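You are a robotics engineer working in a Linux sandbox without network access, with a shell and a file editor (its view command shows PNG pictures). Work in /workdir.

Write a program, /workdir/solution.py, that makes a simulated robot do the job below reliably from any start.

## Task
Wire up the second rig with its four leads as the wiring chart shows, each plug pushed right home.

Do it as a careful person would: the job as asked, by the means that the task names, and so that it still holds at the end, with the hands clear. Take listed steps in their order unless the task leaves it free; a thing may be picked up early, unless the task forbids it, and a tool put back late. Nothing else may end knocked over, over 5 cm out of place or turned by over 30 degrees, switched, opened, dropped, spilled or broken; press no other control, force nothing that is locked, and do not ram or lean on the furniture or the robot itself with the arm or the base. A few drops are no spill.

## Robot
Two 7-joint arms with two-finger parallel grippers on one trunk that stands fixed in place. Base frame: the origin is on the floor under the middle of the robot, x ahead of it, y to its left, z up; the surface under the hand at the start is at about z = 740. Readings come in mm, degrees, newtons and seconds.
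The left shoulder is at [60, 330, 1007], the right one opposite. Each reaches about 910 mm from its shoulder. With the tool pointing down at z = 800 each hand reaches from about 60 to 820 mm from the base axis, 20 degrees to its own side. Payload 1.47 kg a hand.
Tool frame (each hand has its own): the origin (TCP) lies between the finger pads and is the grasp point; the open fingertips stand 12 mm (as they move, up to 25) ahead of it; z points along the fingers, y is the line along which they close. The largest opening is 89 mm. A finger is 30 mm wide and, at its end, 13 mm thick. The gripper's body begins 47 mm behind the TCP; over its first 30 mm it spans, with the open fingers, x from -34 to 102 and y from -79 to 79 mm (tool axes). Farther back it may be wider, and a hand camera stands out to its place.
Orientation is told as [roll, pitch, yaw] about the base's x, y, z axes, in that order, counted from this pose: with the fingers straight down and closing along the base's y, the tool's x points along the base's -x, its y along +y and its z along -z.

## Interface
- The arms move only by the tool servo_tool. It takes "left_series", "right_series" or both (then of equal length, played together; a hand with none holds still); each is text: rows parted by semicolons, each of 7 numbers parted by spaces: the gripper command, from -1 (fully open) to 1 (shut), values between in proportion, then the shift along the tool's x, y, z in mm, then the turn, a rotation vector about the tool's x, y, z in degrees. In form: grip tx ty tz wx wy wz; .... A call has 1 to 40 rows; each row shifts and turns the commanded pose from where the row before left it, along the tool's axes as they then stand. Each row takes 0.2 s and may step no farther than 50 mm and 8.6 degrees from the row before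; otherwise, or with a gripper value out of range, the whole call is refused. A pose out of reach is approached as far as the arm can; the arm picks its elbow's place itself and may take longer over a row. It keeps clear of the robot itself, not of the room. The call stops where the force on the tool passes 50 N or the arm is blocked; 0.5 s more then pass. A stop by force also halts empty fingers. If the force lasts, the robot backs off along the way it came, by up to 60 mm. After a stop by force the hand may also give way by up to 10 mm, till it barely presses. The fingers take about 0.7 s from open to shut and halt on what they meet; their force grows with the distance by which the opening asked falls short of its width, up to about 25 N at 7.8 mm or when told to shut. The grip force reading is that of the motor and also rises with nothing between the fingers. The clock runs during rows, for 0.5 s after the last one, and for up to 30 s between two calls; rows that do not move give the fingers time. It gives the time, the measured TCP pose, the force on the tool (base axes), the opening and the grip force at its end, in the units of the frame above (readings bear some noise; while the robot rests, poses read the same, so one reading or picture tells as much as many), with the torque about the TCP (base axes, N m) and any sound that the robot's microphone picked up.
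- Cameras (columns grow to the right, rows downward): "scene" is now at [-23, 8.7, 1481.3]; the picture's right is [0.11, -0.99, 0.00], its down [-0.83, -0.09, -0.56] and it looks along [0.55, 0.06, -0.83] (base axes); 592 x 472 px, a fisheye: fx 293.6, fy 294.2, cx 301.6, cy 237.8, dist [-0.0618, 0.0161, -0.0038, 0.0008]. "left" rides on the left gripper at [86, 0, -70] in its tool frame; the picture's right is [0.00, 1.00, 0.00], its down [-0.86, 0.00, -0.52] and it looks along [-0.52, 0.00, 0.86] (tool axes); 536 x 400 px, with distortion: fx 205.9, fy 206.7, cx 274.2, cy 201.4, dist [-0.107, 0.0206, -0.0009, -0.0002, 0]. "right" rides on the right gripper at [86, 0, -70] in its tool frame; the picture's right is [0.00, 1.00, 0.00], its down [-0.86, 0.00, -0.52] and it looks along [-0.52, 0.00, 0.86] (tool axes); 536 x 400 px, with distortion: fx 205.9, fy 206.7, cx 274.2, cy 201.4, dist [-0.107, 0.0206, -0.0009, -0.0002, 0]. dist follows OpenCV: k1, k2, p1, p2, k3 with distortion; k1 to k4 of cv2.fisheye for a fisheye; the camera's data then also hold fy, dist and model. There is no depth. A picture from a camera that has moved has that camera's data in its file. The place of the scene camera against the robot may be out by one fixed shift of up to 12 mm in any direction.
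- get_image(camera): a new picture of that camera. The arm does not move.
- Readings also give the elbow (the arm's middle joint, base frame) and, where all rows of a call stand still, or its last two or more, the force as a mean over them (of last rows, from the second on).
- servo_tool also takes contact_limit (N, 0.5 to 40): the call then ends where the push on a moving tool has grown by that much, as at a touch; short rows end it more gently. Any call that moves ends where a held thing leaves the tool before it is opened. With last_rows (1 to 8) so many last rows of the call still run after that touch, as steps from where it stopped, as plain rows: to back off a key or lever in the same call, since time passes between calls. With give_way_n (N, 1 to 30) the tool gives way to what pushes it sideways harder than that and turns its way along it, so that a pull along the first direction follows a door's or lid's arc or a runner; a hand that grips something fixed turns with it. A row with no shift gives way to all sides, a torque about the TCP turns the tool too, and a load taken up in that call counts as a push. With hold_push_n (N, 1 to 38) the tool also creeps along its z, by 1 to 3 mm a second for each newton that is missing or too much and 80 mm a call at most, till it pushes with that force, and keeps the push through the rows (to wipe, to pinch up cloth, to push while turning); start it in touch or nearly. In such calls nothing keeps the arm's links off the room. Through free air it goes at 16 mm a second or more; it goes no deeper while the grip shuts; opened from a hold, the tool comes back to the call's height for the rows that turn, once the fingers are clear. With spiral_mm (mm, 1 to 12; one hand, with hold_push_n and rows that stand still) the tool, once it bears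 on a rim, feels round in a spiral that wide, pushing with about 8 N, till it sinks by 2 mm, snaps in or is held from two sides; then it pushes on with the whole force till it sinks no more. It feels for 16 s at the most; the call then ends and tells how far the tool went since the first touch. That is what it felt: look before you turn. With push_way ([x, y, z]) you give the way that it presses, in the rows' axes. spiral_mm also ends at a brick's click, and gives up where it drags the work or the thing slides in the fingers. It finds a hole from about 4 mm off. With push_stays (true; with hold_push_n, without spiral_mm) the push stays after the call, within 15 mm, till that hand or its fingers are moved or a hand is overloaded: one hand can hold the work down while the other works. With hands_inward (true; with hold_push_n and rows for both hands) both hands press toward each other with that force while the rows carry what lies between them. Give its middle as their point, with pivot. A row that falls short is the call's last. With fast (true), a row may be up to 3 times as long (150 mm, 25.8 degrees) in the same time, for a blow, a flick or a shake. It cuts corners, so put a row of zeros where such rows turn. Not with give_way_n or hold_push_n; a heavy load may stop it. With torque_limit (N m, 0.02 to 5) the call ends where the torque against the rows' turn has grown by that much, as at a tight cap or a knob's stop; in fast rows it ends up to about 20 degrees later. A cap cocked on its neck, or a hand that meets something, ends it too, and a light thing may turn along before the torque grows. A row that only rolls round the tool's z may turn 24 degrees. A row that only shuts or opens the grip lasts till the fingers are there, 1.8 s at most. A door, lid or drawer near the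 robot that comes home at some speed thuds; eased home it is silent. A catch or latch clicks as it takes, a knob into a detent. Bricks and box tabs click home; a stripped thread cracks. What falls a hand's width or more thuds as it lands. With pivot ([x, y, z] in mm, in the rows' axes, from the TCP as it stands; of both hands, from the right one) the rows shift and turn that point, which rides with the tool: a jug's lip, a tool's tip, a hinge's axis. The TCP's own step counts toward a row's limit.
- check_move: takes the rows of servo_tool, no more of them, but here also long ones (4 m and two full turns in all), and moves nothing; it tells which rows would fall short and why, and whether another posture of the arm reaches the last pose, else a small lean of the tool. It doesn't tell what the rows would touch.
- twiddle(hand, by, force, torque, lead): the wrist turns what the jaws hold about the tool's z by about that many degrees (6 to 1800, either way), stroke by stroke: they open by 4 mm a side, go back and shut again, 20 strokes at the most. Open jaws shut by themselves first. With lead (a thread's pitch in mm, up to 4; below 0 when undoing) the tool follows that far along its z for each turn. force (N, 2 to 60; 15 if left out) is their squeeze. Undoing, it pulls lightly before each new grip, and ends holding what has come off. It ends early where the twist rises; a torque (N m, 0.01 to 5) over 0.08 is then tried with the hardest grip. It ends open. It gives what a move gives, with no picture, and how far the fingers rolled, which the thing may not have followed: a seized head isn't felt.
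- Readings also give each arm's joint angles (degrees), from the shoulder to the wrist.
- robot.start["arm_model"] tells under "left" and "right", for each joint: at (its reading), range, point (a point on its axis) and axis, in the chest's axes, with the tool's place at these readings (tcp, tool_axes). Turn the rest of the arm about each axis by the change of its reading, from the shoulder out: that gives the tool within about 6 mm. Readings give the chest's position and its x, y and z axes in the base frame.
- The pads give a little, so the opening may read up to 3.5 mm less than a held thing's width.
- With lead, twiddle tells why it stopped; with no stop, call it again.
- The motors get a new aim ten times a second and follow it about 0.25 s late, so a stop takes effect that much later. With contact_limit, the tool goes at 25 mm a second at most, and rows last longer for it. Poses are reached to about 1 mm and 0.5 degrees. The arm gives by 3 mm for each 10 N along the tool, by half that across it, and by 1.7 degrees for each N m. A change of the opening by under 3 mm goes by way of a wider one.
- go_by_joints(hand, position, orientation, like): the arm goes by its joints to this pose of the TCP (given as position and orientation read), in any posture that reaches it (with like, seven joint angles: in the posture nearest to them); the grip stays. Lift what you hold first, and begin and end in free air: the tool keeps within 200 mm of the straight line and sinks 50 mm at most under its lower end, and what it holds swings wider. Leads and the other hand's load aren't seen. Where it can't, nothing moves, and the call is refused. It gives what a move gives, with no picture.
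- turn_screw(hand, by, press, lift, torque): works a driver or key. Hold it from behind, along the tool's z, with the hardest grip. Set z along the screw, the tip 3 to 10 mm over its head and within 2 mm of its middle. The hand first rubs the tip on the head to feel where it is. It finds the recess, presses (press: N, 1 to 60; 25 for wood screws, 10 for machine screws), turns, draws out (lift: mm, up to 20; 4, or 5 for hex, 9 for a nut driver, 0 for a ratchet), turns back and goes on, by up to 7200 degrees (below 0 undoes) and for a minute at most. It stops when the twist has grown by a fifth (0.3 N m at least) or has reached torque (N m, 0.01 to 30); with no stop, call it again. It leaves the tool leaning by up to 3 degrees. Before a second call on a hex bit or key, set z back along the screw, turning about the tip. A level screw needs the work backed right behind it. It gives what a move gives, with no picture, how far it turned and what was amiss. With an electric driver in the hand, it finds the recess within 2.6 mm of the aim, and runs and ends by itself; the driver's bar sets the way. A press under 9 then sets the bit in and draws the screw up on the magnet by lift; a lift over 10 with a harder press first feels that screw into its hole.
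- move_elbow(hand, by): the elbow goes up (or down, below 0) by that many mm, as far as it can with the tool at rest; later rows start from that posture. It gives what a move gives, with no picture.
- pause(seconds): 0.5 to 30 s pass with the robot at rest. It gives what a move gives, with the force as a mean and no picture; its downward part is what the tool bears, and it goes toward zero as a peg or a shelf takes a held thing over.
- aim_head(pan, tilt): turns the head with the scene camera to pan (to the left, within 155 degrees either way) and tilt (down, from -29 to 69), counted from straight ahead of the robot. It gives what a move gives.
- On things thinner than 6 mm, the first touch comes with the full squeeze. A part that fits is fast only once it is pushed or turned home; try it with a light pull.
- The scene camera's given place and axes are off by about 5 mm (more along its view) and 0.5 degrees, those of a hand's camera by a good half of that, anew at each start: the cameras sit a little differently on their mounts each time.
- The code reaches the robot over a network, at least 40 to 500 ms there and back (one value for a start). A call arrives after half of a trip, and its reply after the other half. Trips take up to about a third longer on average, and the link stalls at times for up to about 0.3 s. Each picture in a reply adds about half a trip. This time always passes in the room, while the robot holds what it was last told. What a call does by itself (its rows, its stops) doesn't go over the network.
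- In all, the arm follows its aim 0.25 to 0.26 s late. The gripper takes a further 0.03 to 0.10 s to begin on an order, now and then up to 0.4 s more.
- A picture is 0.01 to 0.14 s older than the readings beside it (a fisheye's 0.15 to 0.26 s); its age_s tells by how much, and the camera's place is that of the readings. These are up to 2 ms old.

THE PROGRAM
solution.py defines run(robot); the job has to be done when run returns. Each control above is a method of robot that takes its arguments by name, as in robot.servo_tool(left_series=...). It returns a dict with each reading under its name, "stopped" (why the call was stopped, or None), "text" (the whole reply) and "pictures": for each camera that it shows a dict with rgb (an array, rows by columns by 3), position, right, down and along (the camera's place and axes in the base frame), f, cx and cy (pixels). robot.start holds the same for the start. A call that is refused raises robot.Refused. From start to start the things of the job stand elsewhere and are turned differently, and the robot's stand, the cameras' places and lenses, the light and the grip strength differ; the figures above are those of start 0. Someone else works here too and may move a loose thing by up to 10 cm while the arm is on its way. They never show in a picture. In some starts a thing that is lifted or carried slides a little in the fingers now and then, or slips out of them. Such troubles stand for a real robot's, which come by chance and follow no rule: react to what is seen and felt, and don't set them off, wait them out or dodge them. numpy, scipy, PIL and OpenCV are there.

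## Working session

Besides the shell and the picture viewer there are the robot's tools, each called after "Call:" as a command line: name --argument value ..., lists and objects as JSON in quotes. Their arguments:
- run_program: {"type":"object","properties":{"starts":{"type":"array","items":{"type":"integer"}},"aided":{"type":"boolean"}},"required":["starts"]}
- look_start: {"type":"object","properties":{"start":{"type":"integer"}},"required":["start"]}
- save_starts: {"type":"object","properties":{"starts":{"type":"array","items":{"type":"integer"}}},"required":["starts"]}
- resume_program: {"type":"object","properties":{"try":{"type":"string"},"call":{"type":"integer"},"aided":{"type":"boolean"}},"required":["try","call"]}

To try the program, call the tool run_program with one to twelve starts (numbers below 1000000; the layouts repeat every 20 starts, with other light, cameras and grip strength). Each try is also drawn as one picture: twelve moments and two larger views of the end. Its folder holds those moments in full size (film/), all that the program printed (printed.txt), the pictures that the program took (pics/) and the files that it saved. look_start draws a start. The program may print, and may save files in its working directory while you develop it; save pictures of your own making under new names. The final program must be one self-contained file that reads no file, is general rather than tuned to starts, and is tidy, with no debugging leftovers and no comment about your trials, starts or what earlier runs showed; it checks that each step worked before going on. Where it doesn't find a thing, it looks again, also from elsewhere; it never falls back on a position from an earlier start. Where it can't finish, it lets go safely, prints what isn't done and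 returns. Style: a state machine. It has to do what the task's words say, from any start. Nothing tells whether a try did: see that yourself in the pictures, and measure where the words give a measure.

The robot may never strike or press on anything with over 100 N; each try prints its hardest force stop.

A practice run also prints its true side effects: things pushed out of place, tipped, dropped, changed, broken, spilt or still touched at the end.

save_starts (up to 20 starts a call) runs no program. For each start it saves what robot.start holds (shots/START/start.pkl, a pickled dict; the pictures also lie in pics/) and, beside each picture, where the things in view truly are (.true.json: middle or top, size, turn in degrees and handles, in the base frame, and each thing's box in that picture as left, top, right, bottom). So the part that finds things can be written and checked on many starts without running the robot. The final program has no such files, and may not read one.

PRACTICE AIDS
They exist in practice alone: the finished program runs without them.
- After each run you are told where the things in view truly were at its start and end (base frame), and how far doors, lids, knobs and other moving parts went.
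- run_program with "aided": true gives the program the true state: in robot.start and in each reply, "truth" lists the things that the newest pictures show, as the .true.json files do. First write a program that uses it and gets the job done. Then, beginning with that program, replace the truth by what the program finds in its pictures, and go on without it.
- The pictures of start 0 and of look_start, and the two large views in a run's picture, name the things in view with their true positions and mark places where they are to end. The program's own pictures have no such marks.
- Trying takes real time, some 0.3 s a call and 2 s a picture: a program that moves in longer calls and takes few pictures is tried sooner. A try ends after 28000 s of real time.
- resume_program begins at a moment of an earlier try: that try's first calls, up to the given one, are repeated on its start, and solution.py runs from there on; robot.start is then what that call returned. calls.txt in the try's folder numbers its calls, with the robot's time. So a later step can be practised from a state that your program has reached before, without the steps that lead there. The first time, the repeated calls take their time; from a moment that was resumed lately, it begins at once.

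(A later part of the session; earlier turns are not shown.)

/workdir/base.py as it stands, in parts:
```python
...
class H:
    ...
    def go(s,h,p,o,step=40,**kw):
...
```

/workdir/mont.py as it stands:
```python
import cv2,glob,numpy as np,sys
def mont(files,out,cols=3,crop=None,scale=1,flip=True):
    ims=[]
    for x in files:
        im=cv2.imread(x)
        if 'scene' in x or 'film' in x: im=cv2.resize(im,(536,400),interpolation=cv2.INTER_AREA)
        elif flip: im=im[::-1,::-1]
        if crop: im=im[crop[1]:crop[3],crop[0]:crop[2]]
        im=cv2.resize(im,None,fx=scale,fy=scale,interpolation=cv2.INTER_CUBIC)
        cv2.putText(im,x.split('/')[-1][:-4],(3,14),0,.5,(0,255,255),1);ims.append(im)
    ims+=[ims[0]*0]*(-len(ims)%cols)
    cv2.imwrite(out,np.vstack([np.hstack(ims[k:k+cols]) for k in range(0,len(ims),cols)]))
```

View /workdir/v/a.png

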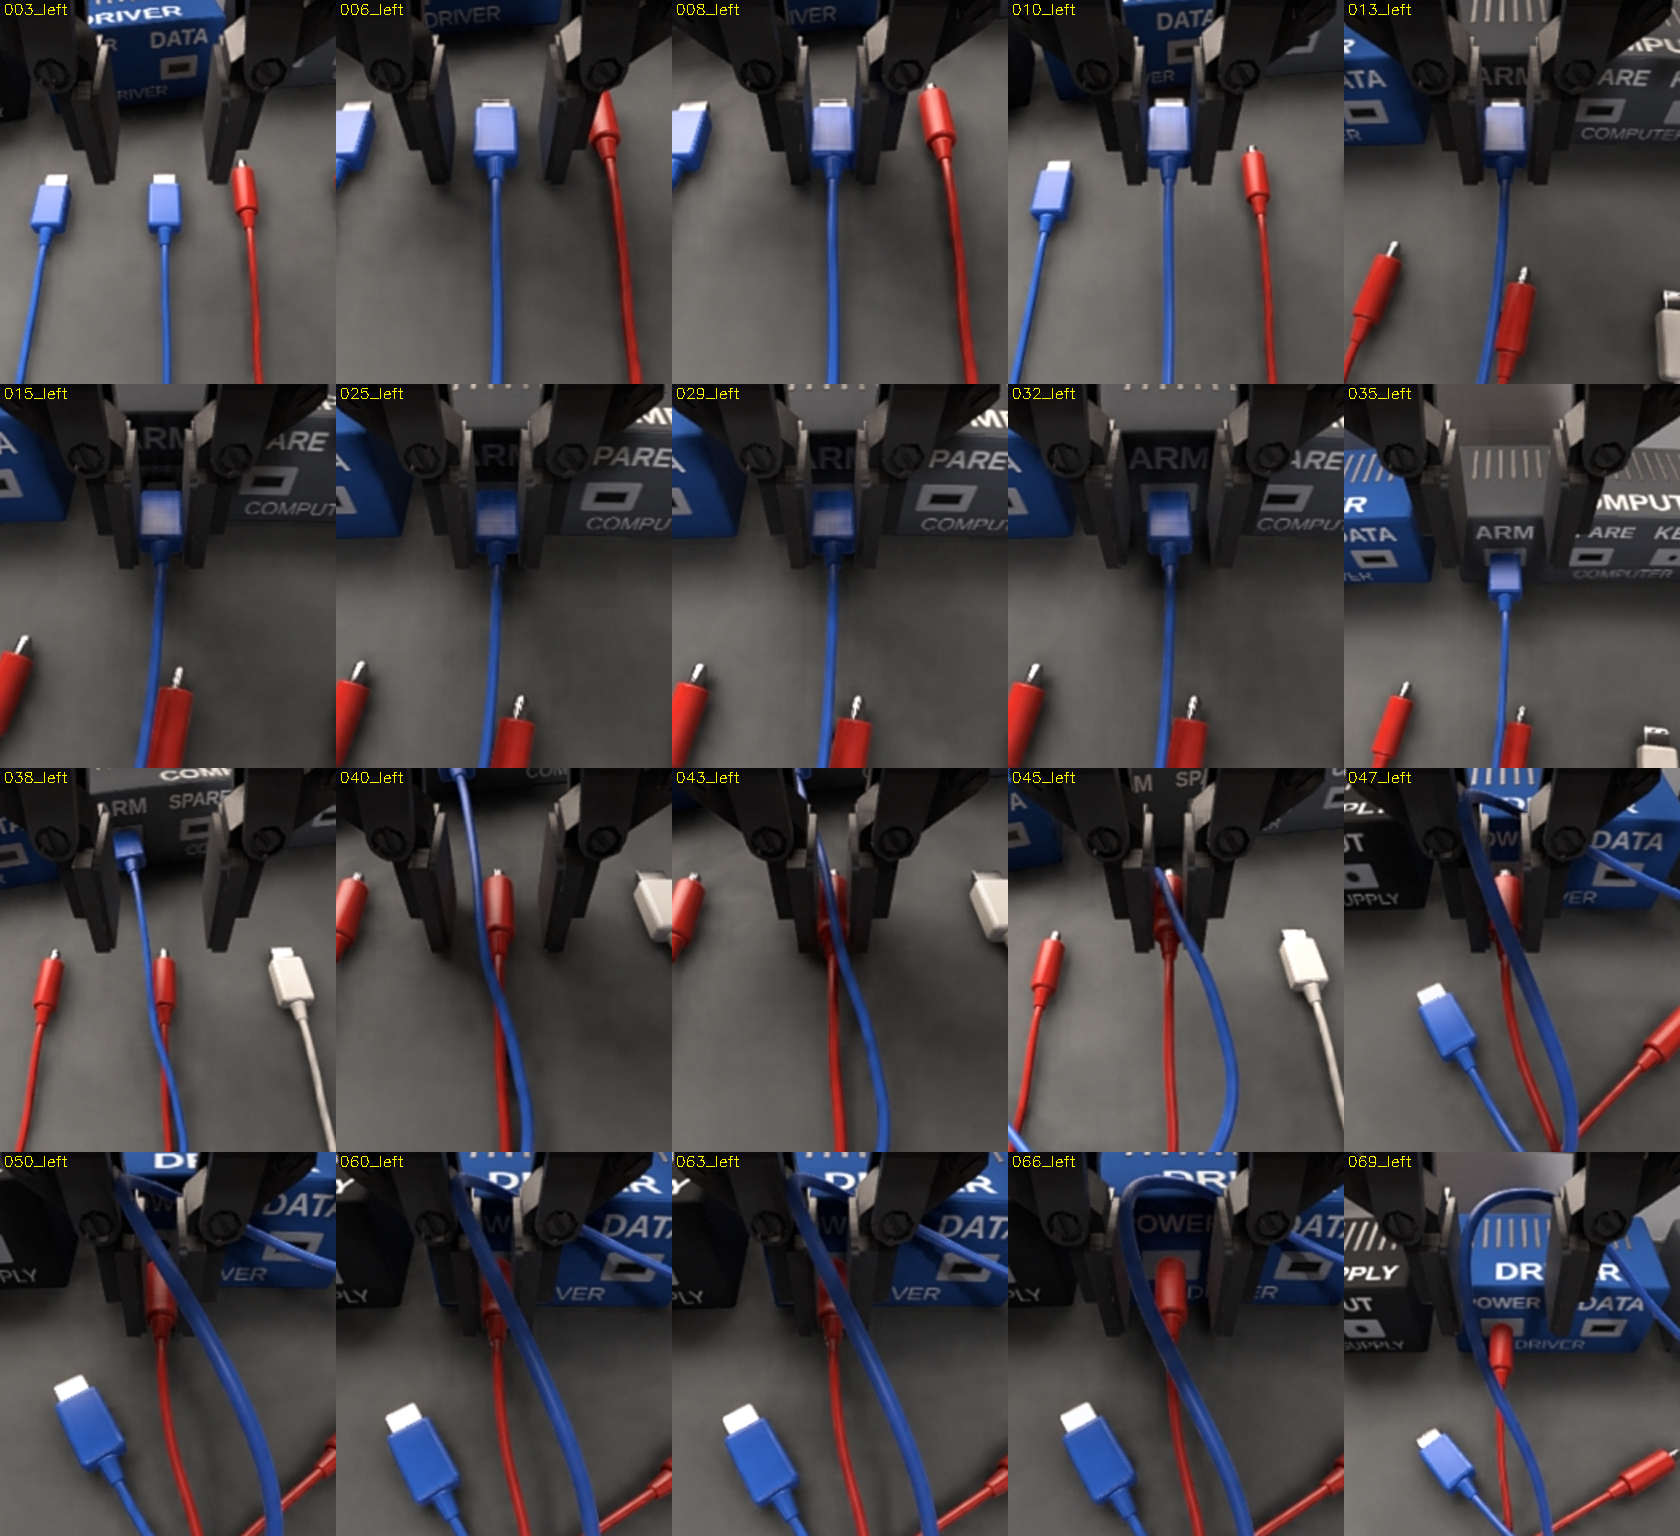

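View /workdir/runs/005_start0/film.png

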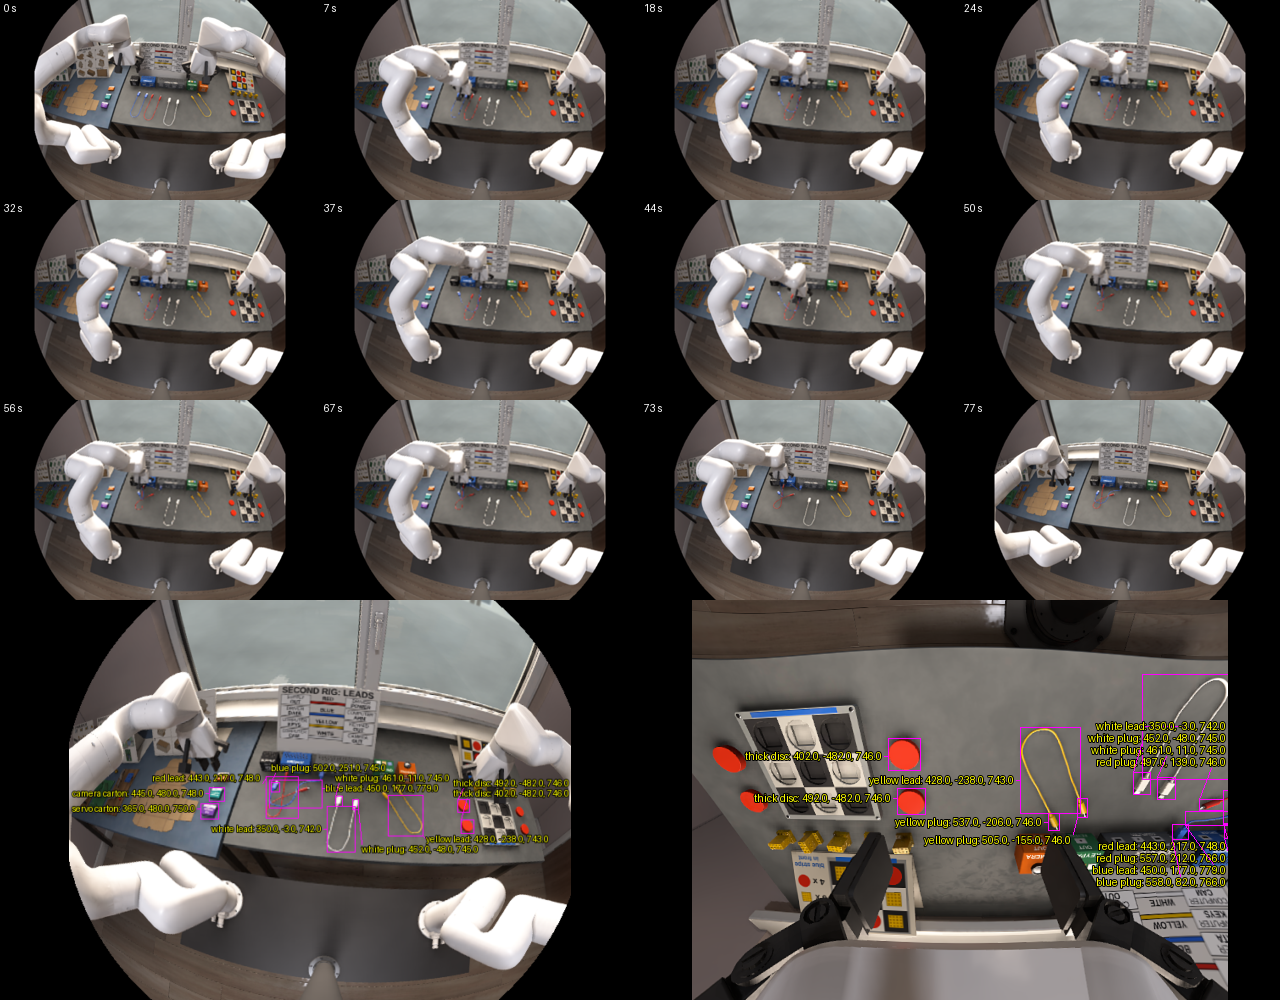

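```bash
cd /workdir; cat base.py > solution.py; cat >> solution.py <<'EOF'
def run(robot):
    h=H(robot)
    h.go('right',[400,-200,980],[0,0,0]); robot.get_image(camera='right')
    h.go('left',[400,200,980],[0,0,0]); robot.get_image(camera='left')
    h.go('right',[400,-330,980],[0,0,0])
    h.go('left',[470,130,950],[0,-30,0]); robot.get_image(camera='left')
    h.go('left',[490,230,850],[0,-15,0]); robot.get_image(camera='left')
    h.go('left',[490,50,850],[0,-15,0]); robot.get_image(camera='left')
    h.go('left',[400,330,980],[0,0,0])
    h.go('right',[490,-150,850],[0,-15,0]); robot.get_image(camera='right')
EOF
```

```text
(no output)
```

Call:
run_program --starts '[1,2,3,4,5,6,7,8,9,10]'

```text
start 1: the program ran to its end; ended at 13 s after 14 calls; force stops 0; side effects: none; picture: runs/006_start1/film.png
truly, at the start (base frame, mm): red lead middle [317.0, 158.0, 743.0]; red plug middle [427.0, 175.0, 746.0], turned -96.0 degrees; red plug middle [421.0, 116.0, 746.0], turned -96.0 degrees; blue lead middle [423.0, 269.0, 742.0]; blue plug middle [530.0, 302.0, 745.0], turned -88.0 degrees; blue plug middle [532.0, 242.0, 745.0], turned -88.0 degrees; yellow lead middle [364.0, -61.0, 743.0]; yellow plug middle [477.0, -78.0, 746.0], turned -114.0 degrees; yellow plug middle [453.0, -133.0, 746.0], turned -114.0 degrees; white lead middle [420.0, 84.0, 743.0]; white plug middle [523.0, 46.0, 745.0], turned -125.0 degrees; white plug middle [489.0, -3.0, 745.0], turned -125.0 degrees; camera carton middle [445.0, 530.0, 748.0], turned -90.0 degrees; servo carton middle [365.0, 530.0, 750.0], turned -93.0 degrees; bearing carton middle [525.0, 530.0, 748.0], turned -86.0 degrees; wiring chart middle [758.0, 163.0, 864.0], turned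 -86.0 degrees
truly, at the end (base frame, mm): red lead middle [317.0, 158.0, 743.0]; red plug middle [427.0, 175.0, 746.0], turned -96.0 degrees; red plug middle [421.0, 116.0, 746.0], turned -96.0 degrees; blue lead middle [423.0, 269.0, 742.0]; blue plug middle [530.0, 302.0, 745.0], turned -88.0 degrees; blue plug middle [532.0, 242.0, 745.0], turned -88.0 degrees; yellow lead middle [364.0, -61.0, 743.0]; yellow plug middle [477.0, -78.0, 746.0], turned -114.0 degrees; yellow plug middle [453.0, -133.0, 746.0], turned -114.0 degrees; white lead middle [420.0, 84.0, 743.0]; white plug middle [523.0, 46.0, 745.0], turned -125.0 degrees; white plug middle [489.0, -3.0, 745.0], turned -125.0 degrees; thick disc middle [492.0, -432.0, 746.0], turned -70.0 degrees; thick disc middle [402.0, -432.0, 746.0], turned -30.0 degrees; glued block middle [587.0, -460.0, 759.0], turned -86.0 degrees; glued block middle [587.0, -530.0, 759.0], turned -3.0 degrees
go right [ 400. -200.  980.] [0, 0, 0] -> [400.0, -200.2, 980.1] [0.1, -0.1, 0.0] F [0.3, -0.7, 0.9] T [0.02, -0.03, 0.0] w 88.8 0.0 1.2
go left [400. 200. 980.] [0, 0, 0] -> [400.0, 199.0, 979.1] [0.1, 0.0, 0.0] F [0.1, 0.3, -0.4] T [-0.02, 0.03, 0.0] w 88.8 0.0 2.6
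go right [ 400. -330.  980.] [0, 0, 0] -> [398.6, -331.4, 980.4] [0.2, 0.0, 0.0] F [0.4, 1.3, -0.1] T [-0.05, -0.01, 0.01] w 88.8 0.1 4.1
go left [470. 130. 950.] [0, -30, 0] -> [469.5, 130.7, 950.5] [0.2, -29.8, 0.0] F [-0.2, -0.1, 0.5] T [0.0, 0.01, -0.02] w 88.8 0.0 5.7
go left [490. 230. 850.] [0, -15, 0] -> [489.0, 229.1, 849.5] [-0.2, -15.0, -0.1] F [0.3, -0.6, 0.6] T [0.01, 0.02, 0.0] w 88.8 0.0 7.1
go left [490.  50. 850.] [0, -15, 0] -> [491.0, 51.0, 849.7] [0.1, -15.2, 0.1] F [0.3, 0.3, -0.4] T [-0.03, 0.05, 0.02] w 88.8 0.0 8.8
go left [400. 330. 980.] [0, 0, 0] -> [398.9, 330.1, 979.2] [-0.2, 0.0, -0.3] F [0.2, -0.1, 0.2] T [0.04, 0.01, 0.04] w 88.8 0.1 11.2
go right [ 490. -150.  850.] [0, -15, 0] -> [490.1, -150.6, 850.7] [-0.2, -14.7, 0.0] F [0.9, 0.4, -0.4] T [-0.01, 0.03, -0.02] w 88.8 0.1 13.0

start 2: the program ran to its end; ended at 15 s after 14 calls; force stops 0; side effects: none; picture: runs/006_start2/film.png
truly, at the start (base frame, mm): red lead middle [460.0, 36.0, 743.0]; red plug middle [552.0, 101.0, 746.0], turned -71.0 degrees; red plug middle [572.0, 44.0, 746.0], turned -71.0 degrees; blue lead middle [388.0, 150.0, 742.0]; blue plug middle [483.0, 208.0, 745.0], turned -74.0 degrees; blue plug middle [500.0, 151.0, 745.0], turned -74.0 degrees; yellow lead middle [483.0, -225.0, 743.0]; yellow plug middle [563.0, -144.0, 746.0], turned -60.0 degrees; yellow plug middle [593.0, -196.0, 746.0], turned -60.0 degrees; white lead middle [438.0, -90.0, 742.0]; white plug middle [523.0, -17.0, 745.0], turned -65.0 degrees; white plug middle [549.0, -72.0, 745.0], turned -65.0 degrees; camera carton middle [545.0, 480.0, 748.0], turned -90.0 degrees; bearing carton middle [625.0, 480.0, 748.0], turned -86.0 degrees; servo carton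 middle [465.0, 480.0, 750.0], turned -93.0 degrees; wiring chart middle [854.0, 159.0, 864.0], turned -87.0 degrees
truly, at the end (base frame, mm): red lead middle [460.0, 36.0, 743.0]; red plug middle [552.0, 101.0, 746.0], turned -71.0 degrees; red plug middle [572.0, 44.0, 746.0], turned -71.0 degrees; blue lead middle [388.0, 150.0, 742.0]; blue plug middle [483.0, 208.0, 745.0], turned -74.0 degrees; blue plug middle [500.0, 151.0, 745.0], turned -74.0 degrees; yellow lead middle [483.0, -225.0, 743.0]; yellow plug middle [563.0, -144.0, 746.0], turned -60.0 degrees; yellow plug middle [593.0, -196.0, 746.0], turned -60.0 degrees; white lead middle [438.0, -90.0, 742.0]; white plug middle [523.0, -17.0, 745.0], turned -65.0 degrees; white plug middle [549.0, -72.0, 745.0], turned -65.0 degrees; servo carton middle [465.0, 480.0, 750.0], turned -93.0 degrees; camera carton middle [545.0, 480.0, 748.0], turned -90.0 degrees; thick disc middle [502.0, -482.0, 746.0], turned -30.0 degrees; brown mailer right inner wall middle [460.0, 582.0, 741.0], turned to -0.0 degrees (shut 90.0, open 0.0)
truly, parts that move: brown mailer right inner wall turns from 90 (shut) to 0 (open) degrees: -0 at the start, -0 to -0 on the way, -0 at the end
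go right [ 400. -200.  980.] [0, 0, 0] -> [398.4, -199.5, 980.6] [0.0, 0.0, 0.0] F [0.3, -0.5, 0.0] T [0.0, 0.04, 0.0] w 88.7 0.0 1.1
go left [400. 200. 980.] [0, 0, 0] -> [400.2, 200.0, 979.0] [0.1, -0.2, 0.2] F [-0.9, 0.8, -0.1] T [-0.02, -0.02, 0.0] w 88.9 0.1 3.0
go right [ 400. -330.  980.] [0, 0, 0] -> [398.5, -328.4, 981.1] [0.0, 0.0, 0.1] F [-0.5, 0.5, -0.6] T [0.0, -0.01, -0.01] w 88.7 0.0 5.3
go left [470. 130. 950.] [0, -30, 0] -> [469.8, 130.3, 949.2] [-0.1, -30.0, 0.0] F [-0.4, -0.3, 0.1] T [-0.01, 0.0, -0.01] w 88.9 0.1 7.0
go left [490. 230. 850.] [0, -15, 0] -> [490.7, 230.5, 849.9] [0.1, -15.0, -0.2] F [0.4, -0.1, 1.0] T [-0.01, 0.01, 0.04] w 88.9 0.1 8.6
go left [490.  50. 850.] [0, -15, 0] -> [491.0, 49.7, 847.1] [0.3, -14.9, 0.0] F [-1.0, 0.1, 0.2] T [-0.05, 0.04, -0.01] w 88.9 0.2 10.3
go left [400. 330. 980.] [0, 0, 0] -> [399.9, 329.8, 977.3] [-0.2, -0.2, -0.2] F [1.1, 0.1, -0.5] T [0.0, -0.01, 0.0] w 88.9 0.0 12.9
go right [ 490. -150.  850.] [0, -15, 0] -> [488.2, -148.6, 848.6] [-0.2, -14.8, -0.1] F [0.2, -0.6, -0.6] T [0.05, 0.0, 0.01] w 88.7 0.0 14.8

start 3: the program ran to its end; ended at 19 s after 14 calls; force stops 0; side effects: none; picture: runs/006_start3/film.png
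truly, at the start (base frame, mm): red lead middle [397.0, 66.0, 743.0]; red plug middle [502.0, 103.0, 746.0], turned -86.0 degrees; red plug middle [507.0, 44.0, 746.0], turned -86.0 degrees; blue lead middle [369.0, 200.0, 742.0]; blue plug middle [475.0, 235.0, 745.0], turned -88.0 degrees; blue plug middle [478.0, 175.0, 745.0], turned -88.0 degrees; yellow lead middle [407.0, -221.0, 743.0]; yellow plug middle [501.0, -157.0, 746.0], turned -71.0 degrees; yellow plug middle [521.0, -214.0, 746.0], turned -71.0 degrees; white lead middle [371.0, -128.0, 742.0]; white plug middle [446.0, -45.0, 745.0], turned -58.0 degrees; white plug middle [478.0, -96.0, 745.0], turned -58.0 degrees
truly, at the end (base frame, mm): red lead middle [397.0, 66.0, 743.0]; red plug middle [502.0, 103.0, 746.0], turned -86.0 degrees; red plug middle [507.0, 44.0, 746.0], turned -86.0 degrees; blue lead middle [369.0, 200.0, 742.0]; blue plug middle [475.0, 235.0, 745.0], turned -88.0 degrees; blue plug middle [478.0, 175.0, 745.0], turned -88.0 degrees; yellow lead middle [407.0, -221.0, 743.0]; yellow plug middle [501.0, -157.0, 746.0], turned -71.0 degrees; yellow plug middle [521.0, -214.0, 746.0], turned -71.0 degrees; white lead middle [371.0, -128.0, 742.0]; white plug middle [446.0, -45.0, 745.0], turned -58.0 degrees; white plug middle [478.0, -96.0, 745.0], turned -58.0 degrees; servo carton middle [365.0, 430.0, 750.0], turned -93.0 degrees; camera carton middle [445.0, 430.0, 748.0], turned -90.0 degrees; bearing carton middle [525.0, 430.0, 748.0], turned -86.0 degrees; brown mailer right inner wall middle [360.0, 532.0, 741.0], turned to -0.0 degrees (shut 90.0, open 0.0)
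truly, parts that move: brown mailer right inner wall turns from 90 (shut) to 0 (open) degrees: -0 at the start, -0 to -0 on the way, -0 at the end
go right [ 400. -200.  980.] [0, 0, 0] -> [398.9, -201.7, 977.0] [0.0, -0.1, 0.0] F [0.4, 0.1, 0.1] T [-0.01, 0.0, 0.0] w 88.8 0.0 1.1
go left [400. 200. 980.] [0, 0, 0] -> [402.9, 200.2, 979.7] [0.0, 0.1, 0.0] F [0.3, -0.2, 0.3] T [0.01, 0.02, -0.02] w 88.8 0.0 3.3
go right [ 400. -330.  980.] [0, 0, 0] -> [400.3, -331.7, 978.1] [0.1, -0.1, 0.0] F [0.3, 1.1, 0.0] T [-0.03, 0.0, -0.02] w 88.8 0.0 5.6
go left [470. 130. 950.] [0, -30, 0] -> [470.7, 129.1, 949.1] [0.0, -29.9, 0.1] F [0.1, -0.2, 1.2] T [0.01, -0.02, -0.01] w 88.8 0.0 7.6
go left [490. 230. 850.] [0, -15, 0] -> [490.7, 228.6, 849.2] [0.0, -14.9, 0.1] F [-0.8, -0.1, -0.7] T [-0.02, -0.01, 0.0] w 88.8 0.1 9.9
go left [490.  50. 850.] [0, -15, 0] -> [492.3, 48.5, 849.8] [0.1, -15.0, 0.2] F [-0.7, 0.7, -1.5] T [-0.02, 0.0, 0.02] w 88.8 0.1 12.3
go left [400. 330. 980.] [0, 0, 0] -> [400.1, 331.0, 980.8] [-0.1, -0.2, -0.1] F [-1.4, -0.1, 0.8] T [-0.03, 0.0, 0.01] w 88.8 0.0 15.7
go right [ 490. -150.  850.] [0, -15, 0] -> [489.8, -149.0, 848.7] [-0.2, -14.9, 0.0] F [0.7, -0.8, 0.1] T [-0.01, 0.05, -0.02] w 88.8 0.2 18.0

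start 4: the program ran to its end; ended at 13 s after 14 calls; force stops 0; side effects: none; picture: runs/006_start4/film.png
truly, at the start (base frame, mm): red lead middle [398.0, 91.0, 743.0]; red plug middle [476.0, 171.0, 746.0], turned -60.0 degrees; red plug middle [506.0, 119.0, 746.0], turned -60.0 degrees; blue lead middle [407.0, 390.0, 742.0]; blue plug middle [517.0, 370.0, 745.0], turned -116.0 degrees; blue plug middle [490.0, 316.0, 745.0], turned -116.0 degrees; yellow lead middle [412.0, -205.0, 743.0]; yellow plug middle [486.0, -118.0, 746.0], turned -55.0 degrees; yellow plug middle [520.0, -167.0, 746.0], turned -55.0 degrees; white lead middle [348.0, -54.0, 742.0]; white plug middle [447.0, -4.0, 745.0], turned -79.0 degrees; white plug middle [459.0, -63.0, 745.0], turned -79.0 degrees; servo carton middle [365.0, 530.0, 750.0], turned -93.0 degrees; camera carton middle [445.0, 530.0, 748.0], turned -90.0 degrees; wiring chart middle [746.0, 225.0, 864.0], turned -90.0 degrees; thick disc middle [492.0, -432.0, 746.0], turned -70.0 degrees
truly, at the end (base frame, mm): red lead middle [398.0, 91.0, 743.0]; red plug middle [476.0, 171.0, 746.0], turned -60.0 degrees; red plug middle [506.0, 119.0, 746.0], turned -60.0 degrees; blue lead middle [407.0, 390.0, 742.0]; blue plug middle [517.0, 370.0, 745.0], turned -116.0 degrees; blue plug middle [490.0, 316.0, 745.0], turned -116.0 degrees; yellow lead middle [412.0, -205.0, 743.0]; yellow plug middle [486.0, -118.0, 746.0], turned -55.0 degrees; yellow plug middle [520.0, -167.0, 746.0], turned -55.0 degrees; white lead middle [348.0, -54.0, 742.0]; white plug middle [447.0, -4.0, 745.0], turned -79.0 degrees; white plug middle [459.0, -63.0, 745.0], turned -79.0 degrees; thick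 disc middle [492.0, -432.0, 746.0], turned -70.0 degrees; servo carton middle [365.0, 530.0, 750.0], turned -93.0 degrees; camera carton middle [445.0, 530.0, 748.0], turned -90.0 degrees; thick disc middle [402.0, -432.0, 746.0], turned -30.0 degrees
go right [ 400. -200.  980.] [0, 0, 0] -> [400.8, -199.3, 978.4] [0.1, 0.0, 0.0] F [0.9, -1.1, 0.2] T [0.0, -0.03, -0.01] w 89.0 0.2 1.4
go left [400. 200. 980.] [0, 0, 0] -> [399.8, 196.0, 979.5] [0.1, 0.1, 0.1] F [-0.2, 0.3, -0.1] T [-0.01, -0.02, -0.02] w 88.7 0.0 2.7
go right [ 400. -330.  980.] [0, 0, 0] -> [398.1, -332.0, 980.6] [0.2, 0.0, 0.1] F [0.3, -0.9, -0.1] T [0.0, -0.02, -0.01] w 89.0 0.0 4.2
go left [470. 130. 950.] [0, -30, 0] -> [469.3, 130.7, 947.5] [0.3, -29.9, -0.1] F [-1.2, 0.5, -0.5] T [0.0, -0.02, 0.0] w 88.7 0.1 5.8
go left [490. 230. 850.] [0, -15, 0] -> [491.3, 231.1, 851.0] [-0.2, -14.9, 0.2] F [0.3, 0.8, -0.3] T [0.04, 0.0, 0.02] w 88.7 0.0 7.2
go left [490.  50. 850.] [0, -15, 0] -> [490.9, 51.8, 849.5] [0.0, -14.9, 0.3] F [0.3, -0.7, 0.0] T [0.0, 0.03, -0.01] w 88.7 0.2 8.9
go left [400. 330. 980.] [0, 0, 0] -> [399.3, 332.5, 982.7] [-0.1, -0.3, -0.2] F [-0.1, 0.7, 0.4] T [-0.01, -0.02, -0.04] w 88.7 0.0 11.6
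go right [ 490. -150.  850.] [0, -15, 0] -> [491.3, -149.6, 850.8] [-0.1, -14.7, 0.0] F [0.6, 0.7, 0.3] T [-0.01, 0.05, 0.0] w 89.0 0.0 13.3

start 5: the program ran to its end; ended at 16 s after 14 calls; force stops 0; side effects: none; picture: runs/006_start5/film.png
truly, at the start (base frame, mm): red lead middle [357.0, -47.0, 742.0]; red plug middle [469.0, -33.0, 746.0], turned -99.0 degrees; red plug middle [460.0, -92.0, 746.0], turned -99.0 degrees; blue lead middle [424.0, 142.0, 742.0]; blue plug middle [530.0, 179.0, 745.0], turned -86.0 degrees; blue plug middle [534.0, 119.0, 745.0], turned -86.0 degrees; yellow lead middle [457.0, -276.0, 743.0]; yellow plug middle [533.0, -192.0, 746.0], turned -57.0 degrees; yellow plug middle [566.0, -242.0, 746.0], turned -57.0 degrees; white lead middle [453.0, -58.0, 744.0]; white plug middle [564.0, -70.0, 745.0], turned -115.0 degrees; white plug middle [539.0, -124.0, 745.0], turned -115.0 degrees; servo carton middle [415.0, 430.0, 750.0], turned -93.0 degrees; camera carton middle [495.0, 430.0, 748.0], turned -90.0 degrees; bearing carton middle [575.0, 430.0, 748.0], turned -86.0 degrees; wiring chart middle [803.0, 104.0, 864.0], turned -91.0 degrees
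truly, at the end (base frame, mm): red lead middle [357.0, -47.0, 742.0]; red plug middle [469.0, -33.0, 746.0], turned -99.0 degrees; red plug middle [460.0, -92.0, 746.0], turned -99.0 degrees; blue lead middle [424.0, 142.0, 742.0]; blue plug middle [530.0, 179.0, 745.0], turned -86.0 degrees; blue plug middle [534.0, 119.0, 745.0], turned -86.0 degrees; yellow lead middle [457.0, -276.0, 743.0]; yellow plug middle [533.0, -192.0, 746.0], turned -57.0 degrees; yellow plug middle [566.0, -242.0, 746.0], turned -57.0 degrees; white lead middle [453.0, -58.0, 744.0]; white plug middle [564.0, -70.0, 745.0], turned -115.0 degrees; white plug middle [539.0, -124.0, 745.0], turned -115.0 degrees; servo carton middle [415.0, 430.0, 750.0], turned -93.0 degrees; camera carton middle [495.0, 430.0, 748.0], turned -90.0 degrees; bearing carton middle [575.0, 430.0, 748.0], turned -86.0 degrees; brown mailer right inner wall middle [410.0, 532.0, 741.0], turned to -0.0 degrees (shut 90.0, open 0.0)
truly, parts that move: brown mailer right inner wall turns from 90 (shut) to 0 (open) degrees: -0 at the start, -0 to -0 on the way, -0 at the end
go right [ 400. -200.  980.] [0, 0, 0] -> [397.6, -199.7, 980.5] [0.0, 0.0, 0.0] F [-1.0, -0.1, 0.6] T [0.0, -0.04, 0.01] w 88.9 0.1 1.0
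go left [400. 200. 980.] [0, 0, 0] -> [398.7, 200.6, 980.8] [-0.1, -0.1, 0.1] F [0.0, 0.7, 0.6] T [-0.01, -0.03, 0.0] w 89.0 0.0 2.4
go right [ 400. -330.  980.] [0, 0, 0] -> [400.5, -331.5, 980.5] [0.2, -0.1, 0.1] F [0.0, -0.2, 0.0] T [0.01, -0.02, 0.03] w 88.9 0.1 4.1
go left [470. 130. 950.] [0, -30, 0] -> [469.4, 129.4, 950.3] [0.1, -29.8, -0.1] F [-0.5, -0.9, -0.6] T [0.0, 0.01, 0.02] w 89.0 0.0 5.8
go left [490. 230. 850.] [0, -15, 0] -> [490.6, 231.7, 851.4] [-0.1, -14.9, 0.0] F [-0.4, -0.5, -0.5] T [0.01, -0.03, -0.01] w 89.0 0.0 7.7
go left [490.  50. 850.] [0, -15, 0] -> [490.3, 51.1, 852.1] [-0.1, -15.0, 0.0] F [0.4, -1.1, 0.2] T [0.02, -0.02, -0.03] w 89.0 0.0 10.4
go left [400. 330. 980.] [0, 0, 0] -> [399.6, 332.5, 980.6] [0.0, 0.1, 0.0] F [-0.7, 0.0, -0.3] T [-0.02, -0.01, 0.01] w 89.0 0.0 13.3
go right [ 490. -150.  850.] [0, -15, 0] -> [490.5, -148.7, 848.8] [0.1, -14.7, -0.3] F [-0.1, 0.5, -0.4] T [0.02, -0.01, 0.01] w 88.9 0.1 15.5

start 6: the program ran to its end; ended at 18 s after 14 calls; force stops 0; side effects: none; picture: runs/006_start6/film.png
truly, at the start (base frame, mm): red lead middle [395.0, 51.0, 743.0]; red plug middle [489.0, 112.0, 746.0], turned -73.0 degrees; red plug middle [507.0, 55.0, 746.0], turned -73.0 degrees; blue lead middle [396.0, 187.0, 742.0]; blue plug middle [482.0, 259.0, 745.0], turned -65.0 degrees; blue plug middle [507.0, 205.0, 745.0], turned -65.0 degrees; yellow lead middle [303.0, -149.0, 742.0]; yellow plug middle [406.0, -100.0, 746.0], turned -80.0 degrees; yellow plug middle [417.0, -159.0, 746.0], turned -80.0 degrees; white lead middle [375.0, -43.0, 742.0]; white plug middle [486.0, -30.0, 745.0], turned -99.0 degrees; white plug middle [477.0, -89.0, 745.0], turned -99.0 degrees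; camera carton middle [445.0, 430.0, 748.0], turned -90.0 degrees; servo carton middle [365.0, 430.0, 750.0], turned -93.0 degrees; bearing carton middle [525.0, 430.0, 748.0], turned -86.0 degrees; wiring chart middle [763.0, 97.0, 864.0], turned -90.0 degrees
truly, at the end (base frame, mm): red lead middle [395.0, 51.0, 743.0]; red plug middle [489.0, 112.0, 746.0], turned -73.0 degrees; red plug middle [507.0, 55.0, 746.0], turned -73.0 degrees; blue lead middle [396.0, 187.0, 742.0]; blue plug middle [482.0, 259.0, 745.0], turned -65.0 degrees; blue plug middle [507.0, 205.0, 745.0], turned -65.0 degrees; yellow lead middle [303.0, -149.0, 742.0]; yellow plug middle [406.0, -100.0, 746.0], turned -80.0 degrees; yellow plug middle [417.0, -159.0, 746.0], turned -80.0 degrees; white lead middle [375.0, -43.0, 742.0]; white plug middle [486.0, -30.0, 745.0], turned -99.0 degrees; white plug middle [477.0, -89.0, 745.0], turned -99.0 degrees; servo carton middle [365.0, 430.0, 750.0], turned -93.0 degrees; camera carton middle [445.0, 430.0, 748.0], turned -90.0 degrees; bearing carton middle [525.0, 430.0, 748.0], turned -86.0 degrees; brown mailer right inner wall middle [360.0, 532.0, 741.0], turned to -0.0 degrees (shut 90.0, open 0.0)
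truly, parts that move: brown mailer right inner wall turns from 90 (shut) to 0 (open) degrees: -0 at the start, -0 to -0 on the way, -0 at the end
go right [ 400. -200.  980.] [0, 0, 0] -> [399.7, -200.4, 978.3] [-0.1, 0.0, -0.1] F [0.5, 0.2, 0.6] T [0.0, 0.03, -0.02] w 88.7 0.0 1.3
go left [400. 200. 980.] [0, 0, 0] -> [400.9, 201.5, 980.8] [0.0, 0.0, 0.1] F [0.4, -0.5, -0.8] T [-0.03, -0.06, -0.01] w 89.2 0.1 3.5
go right [ 400. -330.  980.] [0, 0, 0] -> [399.6, -330.9, 979.7] [0.2, 0.0, 0.1] F [-0.2, 0.7, 0.1] T [0.01, 0.03, 0.0] w 88.7 0.0 5.8
go left [470. 130. 950.] [0, -30, 0] -> [471.3, 128.1, 949.0] [0.1, -29.9, -0.2] F [0.1, 0.0, -0.3] T [0.04, 0.03, 0.01] w 89.2 0.0 7.7
go left [490. 230. 850.] [0, -15, 0] -> [490.7, 230.2, 849.3] [0.0, -15.0, -0.1] F [-0.1, 0.0, -0.2] T [0.0, 0.01, 0.01] w 89.2 0.1 10.1
go left [490.  50. 850.] [0, -15, 0] -> [492.4, 49.2, 852.4] [0.3, -15.0, 0.0] F [1.5, 0.7, 0.2] T [-0.01, 0.11, -0.02] w 89.2 0.0 12.5
go left [400. 330. 980.] [0, 0, 0] -> [399.2, 328.9, 980.1] [-0.3, -0.2, -0.2] F [-0.3, 0.0, -0.5] T [-0.01, 0.0, -0.03] w 89.2 0.0 15.7
go right [ 490. -150.  850.] [0, -15, 0] -> [490.0, -150.6, 848.9] [-0.3, -14.6, -0.2] F [0.9, 0.5, 0.2] T [0.02, 0.06, -0.03] w 88.7 0.0 17.8

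start 7: the program ran to its end; ended at 19 s after 14 calls; force stops 0; side effects: none; picture: runs/006_start7/film.png
truly, at the start (base frame, mm): red lead middle [340.0, 6.0, 743.0]; red plug middle [445.0, 46.0, 746.0], turned -84.0 degrees; red plug middle [451.0, -14.0, 746.0], turned -84.0 degrees; blue lead middle [312.0, 119.0, 742.0]; blue plug middle [397.0, 191.0, 745.0], turned -65.0 degrees; blue plug middle [422.0, 137.0, 745.0], turned -65.0 degrees; yellow lead middle [373.0, -205.0, 743.0]; yellow plug middle [486.0, -198.0, 746.0], turned -101.0 degrees; yellow plug middle [475.0, -257.0, 746.0], turned -101.0 degrees; white lead middle [408.0, -94.0, 742.0]; white plug middle [517.0, -69.0, 745.0], turned -92.0 degrees; white plug middle [515.0, -129.0, 745.0], turned -92.0 degrees; servo carton middle [365.0, 430.0, 750.0], turned -93.0 degrees
truly, at the end (base frame, mm): red lead middle [340.0, 6.0, 743.0]; red plug middle [445.0, 46.0, 746.0], turned -84.0 degrees; red plug middle [451.0, -14.0, 746.0], turned -84.0 degrees; blue lead middle [312.0, 119.0, 742.0]; blue plug middle [397.0, 191.0, 745.0], turned -65.0 degrees; blue plug middle [422.0, 137.0, 745.0], turned -65.0 degrees; yellow lead middle [373.0, -205.0, 743.0]; yellow plug middle [486.0, -198.0, 746.0], turned -101.0 degrees; yellow plug middle [475.0, -257.0, 746.0], turned -101.0 degrees; white lead middle [408.0, -94.0, 742.0]; white plug middle [517.0, -69.0, 745.0], turned -92.0 degrees; white plug middle [515.0, -129.0, 745.0], turned -92.0 degrees; servo carton middle [365.0, 430.0, 750.0], turned -93.0 degrees; camera carton middle [445.0, 430.0, 748.0], turned -90.0 degrees; bearing carton middle [525.0, 430.0, 748.0], turned -86.0 degrees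; brown mailer right inner wall middle [360.0, 532.0, 741.0], turned to -0.0 degrees (shut 90.0, open 0.0)
truly, parts that move: brown mailer right inner wall turns from 90 (shut) to 0 (open) degrees: -0 at the start, -0 to -0 on the way, -0 at the end
go right [ 400. -200.  980.] [0, 0, 0] -> [399.6, -198.5, 977.5] [-0.1, 0.0, 0.0] F [0.3, -0.6, 0.5] T [0.02, 0.01, -0.01] w 88.7 0.0 1.3
go left [400. 200. 980.] [0, 0, 0] -> [402.2, 200.3, 978.6] [0.0, 0.1, 0.1] F [0.8, -0.1, 0.7] T [0.01, 0.0, -0.04] w 88.9 0.1 3.4
go right [ 400. -330.  980.] [0, 0, 0] -> [400.5, -331.9, 979.4] [0.2, 0.0, 0.1] F [-1.1, -0.2, 0.0] T [0.0, 0.01, 0.0] w 88.7 0.1 5.5
go left [470. 130. 950.] [0, -30, 0] -> [470.2, 130.9, 947.9] [-0.1, -29.7, 0.3] F [0.1, 0.7, 0.7] T [-0.01, 0.02, -0.01] w 88.9 0.0 7.3
go left [490. 230. 850.] [0, -15, 0] -> [489.2, 232.5, 850.0] [-0.2, -15.1, 0.2] F [0.6, -0.7, -0.5] T [-0.01, 0.01, -0.03] w 88.9 0.0 9.5
go left [490.  50. 850.] [0, -15, 0] -> [491.9, 52.8, 850.8] [-0.1, -15.1, 0.2] F [-0.6, 1.2, -1.0] T [0.0, -0.03, -0.03] w 88.9 0.1 12.4
go left [400. 330. 980.] [0, 0, 0] -> [398.5, 331.5, 979.8] [-0.2, 0.0, -0.2] F [0.2, -1.6, -0.5] T [0.02, 0.02, 0.0] w 88.9 0.1 16.4
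go right [ 490. -150.  850.] [0, -15, 0] -> [492.0, -150.1, 849.7] [-0.1, -14.9, 0.0] F [0.2, 0.7, 0.0] T [-0.02, -0.03, 0.0] w 88.7 0.0 18.8

start 8: the program ran to its end; ended at 15 s after 14 calls; force stops 0; side effects: none; picture: runs/006_start8/film.png
truly, at the start (base frame, mm): red lead middle [443.0, 108.0, 743.0]; red plug middle [552.0, 81.0, 746.0], turned -119.0 degrees; red plug middle [522.0, 29.0, 746.0], turned -119.0 degrees; blue lead middle [358.0, 166.0, 743.0]; blue plug middle [468.0, 160.0, 745.0], turned -108.0 degrees; blue plug middle [452.0, 102.0, 745.0], turned -111.0 degrees; yellow lead middle [444.0, -281.0, 743.0]; yellow plug middle [556.0, -261.0, 746.0], turned -95.0 degrees; yellow plug middle [551.0, -321.0, 746.0], turned -95.0 degrees; white lead middle [382.0, -108.0, 742.0]; white plug middle [487.0, -71.0, 745.0], turned -86.0 degrees; white plug middle [492.0, -131.0, 745.0], turned -86.0 degrees; servo carton middle [415.0, 430.0, 750.0], turned -93.0 degrees
truly, at the end (base frame, mm): red lead middle [443.0, 108.0, 743.0]; red plug middle [552.0, 81.0, 746.0], turned -119.0 degrees; red plug middle [522.0, 29.0, 746.0], turned -119.0 degrees; blue lead middle [358.0, 166.0, 743.0]; blue plug middle [468.0, 160.0, 745.0], turned -108.0 degrees; blue plug middle [452.0, 102.0, 745.0], turned -111.0 degrees; yellow lead middle [444.0, -281.0, 743.0]; yellow plug middle [556.0, -261.0, 746.0], turned -95.0 degrees; yellow plug middle [551.0, -321.0, 746.0], turned -95.0 degrees; white lead middle [382.0, -108.0, 742.0]; white plug middle [487.0, -71.0, 745.0], turned -86.0 degrees; white plug middle [492.0, -131.0, 745.0], turned -86.0 degrees; servo carton middle [415.0, 430.0, 750.0], turned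 -93.0 degrees; camera carton middle [495.0, 430.0, 748.0], turned -90.0 degrees; bearing carton middle [575.0, 430.0, 748.0], turned -86.0 degrees; brown mailer right inner wall middle [410.0, 532.0, 741.0], turned to -0.0 degrees (shut 90.0, open 0.0)
truly, parts that move: brown mailer right inner wall turns from 90 (shut) to 0 (open) degrees: -0 at the start, -0 to -0 on the way, -0 at the end
go right [ 400. -200.  980.] [0, 0, 0] -> [399.9, -200.3, 979.9] [0.0, 0.0, 0.0] F [0.3, -0.3, -0.1] T [0.0, 0.02, 0.02] w 89.1 0.1 1.1
go left [400. 200. 980.] [0, 0, 0] -> [401.0, 199.9, 979.9] [0.0, 0.1, 0.0] F [-0.3, -0.2, 0.7] T [0.02, 0.01, -0.02] w 88.8 0.0 2.7
go right [ 400. -330.  980.] [0, 0, 0] -> [400.2, -329.9, 979.2] [0.2, -0.1, 0.1] F [-0.7, 0.8, 0.6] T [-0.01, 0.03, -0.01] w 89.1 0.0 4.3
go left [470. 130. 950.] [0, -30, 0] -> [469.7, 128.6, 948.8] [0.2, -29.8, -0.1] F [-0.7, 0.8, 0.7] T [0.02, 0.0, 0.03] w 88.8 0.0 6.0
go left [490. 230. 850.] [0, -15, 0] -> [490.1, 229.0, 850.6] [-0.2, -15.2, 0.0] F [-1.0, -0.1, 0.5] T [0.02, -0.01, 0.01] w 88.8 0.2 7.8
go left [490.  50. 850.] [0, -15, 0] -> [488.9, 48.7, 849.2] [0.0, -15.1, 0.0] F [0.5, 0.6, -0.2] T [0.0, 0.0, -0.03] w 88.8 0.0 9.7
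go left [400. 330. 980.] [0, 0, 0] -> [400.0, 330.3, 979.5] [-0.1, -0.2, 0.1] F [-0.4, 0.6, 0.0] T [-0.02, 0.02, 0.02] w 88.8 0.0 12.3
go right [ 490. -150.  850.] [0, -15, 0] -> [490.3, -150.1, 849.8] [0.0, -14.7, -0.2] F [0.5, 0.3, 0.6] T [-0.01, -0.01, -0.02] w 89.1 0.1 14.3

start 9: the program ran to its end; ended at 18 s after 14 calls; force stops 0; side effects: none; picture: runs/006_start9/film.png
truly, at the start (base frame, mm): red lead middle [343.0, 66.0, 743.0]; red plug middle [439.0, 124.0, 746.0], turned -74.0 degrees; red plug middle [455.0, 66.0, 746.0], turned -74.0 degrees; blue lead middle [286.0, 207.0, 742.0]; blue plug middle [384.0, 260.0, 745.0], turned -77.0 degrees; blue plug middle [398.0, 202.0, 745.0], turned -77.0 degrees; yellow lead middle [353.0, -128.0, 743.0]; yellow plug middle [466.0, -113.0, 746.0], turned -93.0 degrees; yellow plug middle [458.0, -172.0, 746.0], turned -100.0 degrees; white lead middle [367.0, -70.0, 743.0]; white plug middle [458.0, -6.0, 745.0], turned -71.0 degrees; white plug middle [480.0, -62.0, 745.0], turned -74.0 degrees; camera carton middle [445.0, 530.0, 748.0], turned -90.0 degrees; bearing carton middle [525.0, 530.0, 748.0], turned -86.0 degrees; servo carton middle [365.0, 530.0, 750.0], turned -93.0 degrees; wiring chart middle [747.0, 203.0, 864.0], turned -91.0 degrees
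truly, at the end (base frame, mm): red lead middle [343.0, 66.0, 743.0]; red plug middle [439.0, 124.0, 746.0], turned -74.0 degrees; red plug middle [455.0, 66.0, 746.0], turned -74.0 degrees; blue lead middle [286.0, 207.0, 742.0]; blue plug middle [384.0, 260.0, 745.0], turned -77.0 degrees; blue plug middle [398.0, 202.0, 745.0], turned -77.0 degrees; yellow lead middle [353.0, -128.0, 743.0]; yellow plug middle [466.0, -113.0, 746.0], turned -93.0 degrees; yellow plug middle [458.0, -172.0, 746.0], turned -100.0 degrees; white lead middle [367.0, -70.0, 743.0]; white plug middle [458.0, -6.0, 745.0], turned -71.0 degrees; white plug middle [480.0, -62.0, 745.0], turned -74.0 degrees; thick disc middle [492.0, -432.0, 746.0], turned -70.0 degrees; servo carton middle [365.0, 530.0, 750.0], turned -93.0 degrees; thick disc middle [402.0, -432.0, 746.0], turned -30.0 degrees; bearing carton middle [525.0, 530.0, 748.0], turned -86.0 degrees
go right [ 400. -200.  980.] [0, 0, 0] -> [400.1, -200.2, 980.4] [0.1, -0.1, 0.1] F [-0.8, 0.2, -0.6] T [-0.04, 0.02, -0.02] w 88.8 0.1 1.3
go left [400. 200. 980.] [0, 0, 0] -> [399.7, 200.0, 979.7] [0.1, -0.1, 0.1] F [-0.9, 0.4, -0.4] T [-0.03, 0.02, -0.01] w 88.9 0.0 3.6
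go right [ 400. -330.  980.] [0, 0, 0] -> [400.6, -330.4, 980.7] [0.2, 0.0, 0.1] F [0.2, -0.2, 0.9] T [-0.06, -0.01, 0.04] w 88.8 0.0 5.8
go left [470. 130. 950.] [0, -30, 0] -> [470.6, 130.2, 950.8] [0.1, -29.7, 0.1] F [-0.5, 0.1, 0.0] T [0.01, -0.03, -0.02] w 88.9 0.0 7.7
go left [490. 230. 850.] [0, -15, 0] -> [491.8, 229.7, 850.2] [-0.5, -15.1, -0.2] F [0.1, 0.5, -0.5] T [-0.01, 0.03, 0.0] w 88.9 0.1 9.7
go left [490.  50. 850.] [0, -15, 0] -> [490.8, 49.6, 850.2] [0.1, -15.0, 0.0] F [-0.2, 0.5, 0.0] T [-0.03, 0.05, -0.01] w 88.9 0.0 12.0
go left [400. 330. 980.] [0, 0, 0] -> [399.4, 330.2, 979.6] [-0.2, 0.0, 0.0] F [-0.5, 0.2, 1.1] T [-0.03, -0.02, 0.0] w 88.9 0.1 15.2
go right [ 490. -150.  850.] [0, -15, 0] -> [489.9, -150.9, 849.6] [-0.3, -14.9, -0.1] F [0.2, 0.5, 0.3] T [0.0, 0.04, 0.0] w 88.8 0.1 17.2

start 10: the program ran to its end; ended at 15 s after 14 calls; force stops 0; side effects: none; picture: runs/006_start10/film.png
truly, at the start (base frame, mm): red lead middle [379.0, 86.0, 743.0]; red plug middle [497.0, 83.0, 746.0], turned -128.0 degrees; red plug middle [460.0, 36.0, 746.0], turned -128.0 degrees; blue lead middle [263.0, 141.0, 741.0]; blue plug middle [369.0, 177.0, 745.0], turned -87.0 degrees; blue plug middle [372.0, 118.0, 745.0], turned -87.0 degrees; yellow lead middle [378.0, -254.0, 743.0]; yellow plug middle [491.0, -240.0, 746.0], turned -98.0 degrees; yellow plug middle [483.0, -299.0, 746.0], turned -98.0 degrees; white lead middle [349.0, -68.0, 742.0]; white plug middle [461.0, -73.0, 745.0], turned -109.0 degrees; white plug middle [442.0, -130.0, 745.0], turned -109.0 degrees; wiring chart middle [753.0, 115.0, 864.0], turned -89.0 degrees; camera carton middle [445.0, 430.0, 748.0], turned -90.0 degrees; servo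 carton middle [365.0, 430.0, 750.0], turned -93.0 degrees; bearing carton middle [525.0, 430.0, 748.0], turned -86.0 degrees
truly, at the end (base frame, mm): red lead middle [379.0, 86.0, 743.0]; red plug middle [497.0, 83.0, 746.0], turned -128.0 degrees; red plug middle [460.0, 36.0, 746.0], turned -128.0 degrees; blue lead middle [263.0, 141.0, 741.0]; blue plug middle [369.0, 177.0, 745.0], turned -87.0 degrees; blue plug middle [372.0, 118.0, 745.0], turned -87.0 degrees; yellow lead middle [378.0, -254.0, 743.0]; yellow plug middle [491.0, -240.0, 746.0], turned -98.0 degrees; yellow plug middle [483.0, -299.0, 746.0], turned -98.0 degrees; white lead middle [349.0, -68.0, 742.0]; white plug middle [461.0, -73.0, 745.0], turned -109.0 degrees; white plug middle [442.0, -130.0, 745.0], turned -109.0 degrees; servo carton middle [365.0, 430.0, 750.0], turned -93.0 degrees; camera carton middle [445.0, 430.0, 748.0], turned -90.0 degrees; bearing carton middle [525.0, 430.0, 748.0], turned -86.0 degrees; brown mailer right inner wall middle [360.0, 532.0, 741.0], turned to -0.0 degrees (shut 90.0, open 0.0)
truly, parts that move: brown mailer right inner wall turns from 90 (shut) to 0 (open) degrees: -0 at the start, -0 to -0 on the way, -0 at the end
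go right [ 400. -200.  980.] [0, 0, 0] -> [400.5, -200.1, 979.5] [0.0, 0.0, 0.0] F [-1.0, 0.2, 0.1] T [0.0, -0.03, -0.01] w 88.9 0.1 1.0
go left [400. 200. 980.] [0, 0, 0] -> [399.9, 199.0, 977.8] [-0.1, 0.0, 0.1] F [-0.4, 0.7, -0.2] T [0.03, -0.02, 0.04] w 89.0 0.0 2.3
go right [ 400. -330.  980.] [0, 0, 0] -> [401.9, -330.4, 979.1] [0.0, 0.0, 0.1] F [0.8, 0.1, -0.1] T [0.01, 0.01, 0.02] w 88.9 0.0 4.6
go left [470. 130. 950.] [0, -30, 0] -> [470.5, 129.8, 950.2] [0.0, -30.0, 0.0] F [0.1, 0.6, -0.3] T [-0.01, 0.04, 0.0] w 89.0 0.1 6.3
go left [490. 230. 850.] [0, -15, 0] -> [492.5, 230.3, 853.4] [-0.1, -14.9, -0.2] F [0.4, -0.8, 0.4] T [0.04, 0.04, 0.01] w 89.0 0.0 7.9
go left [490.  50. 850.] [0, -15, 0] -> [491.7, 48.6, 850.4] [0.1, -15.0, -0.1] F [0.5, -0.2, 0.4] T [-0.02, 0.02, 0.0] w 89.0 0.1 9.7
go left [400. 330. 980.] [0, 0, 0] -> [400.6, 332.1, 980.0] [-0.4, -0.3, -0.2] F [-1.1, -0.5, 0.4] T [0.02, 0.0, 0.03] w 89.0 0.1 12.2
go right [ 490. -150.  850.] [0, -15, 0] -> [493.5, -153.6, 849.3] [0.1, -15.1, -0.1] F [-0.2, 0.6, -1.1] T [-0.04, 0.01, -0.03] w 88.9 0.1 15.1
```

```bash
cd /workdir; python3 -c "
from mont import *
a=[];b=[]
for s in range(1,11):
    f=sorted(glob.glob(f'runs/006_start{s}/pics/*left.png'))[1:]
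    a.append(f[1])
mont(a,'v/a.png',3,(70,50,470,290),1.4)
"
```

```text
(no output)
```

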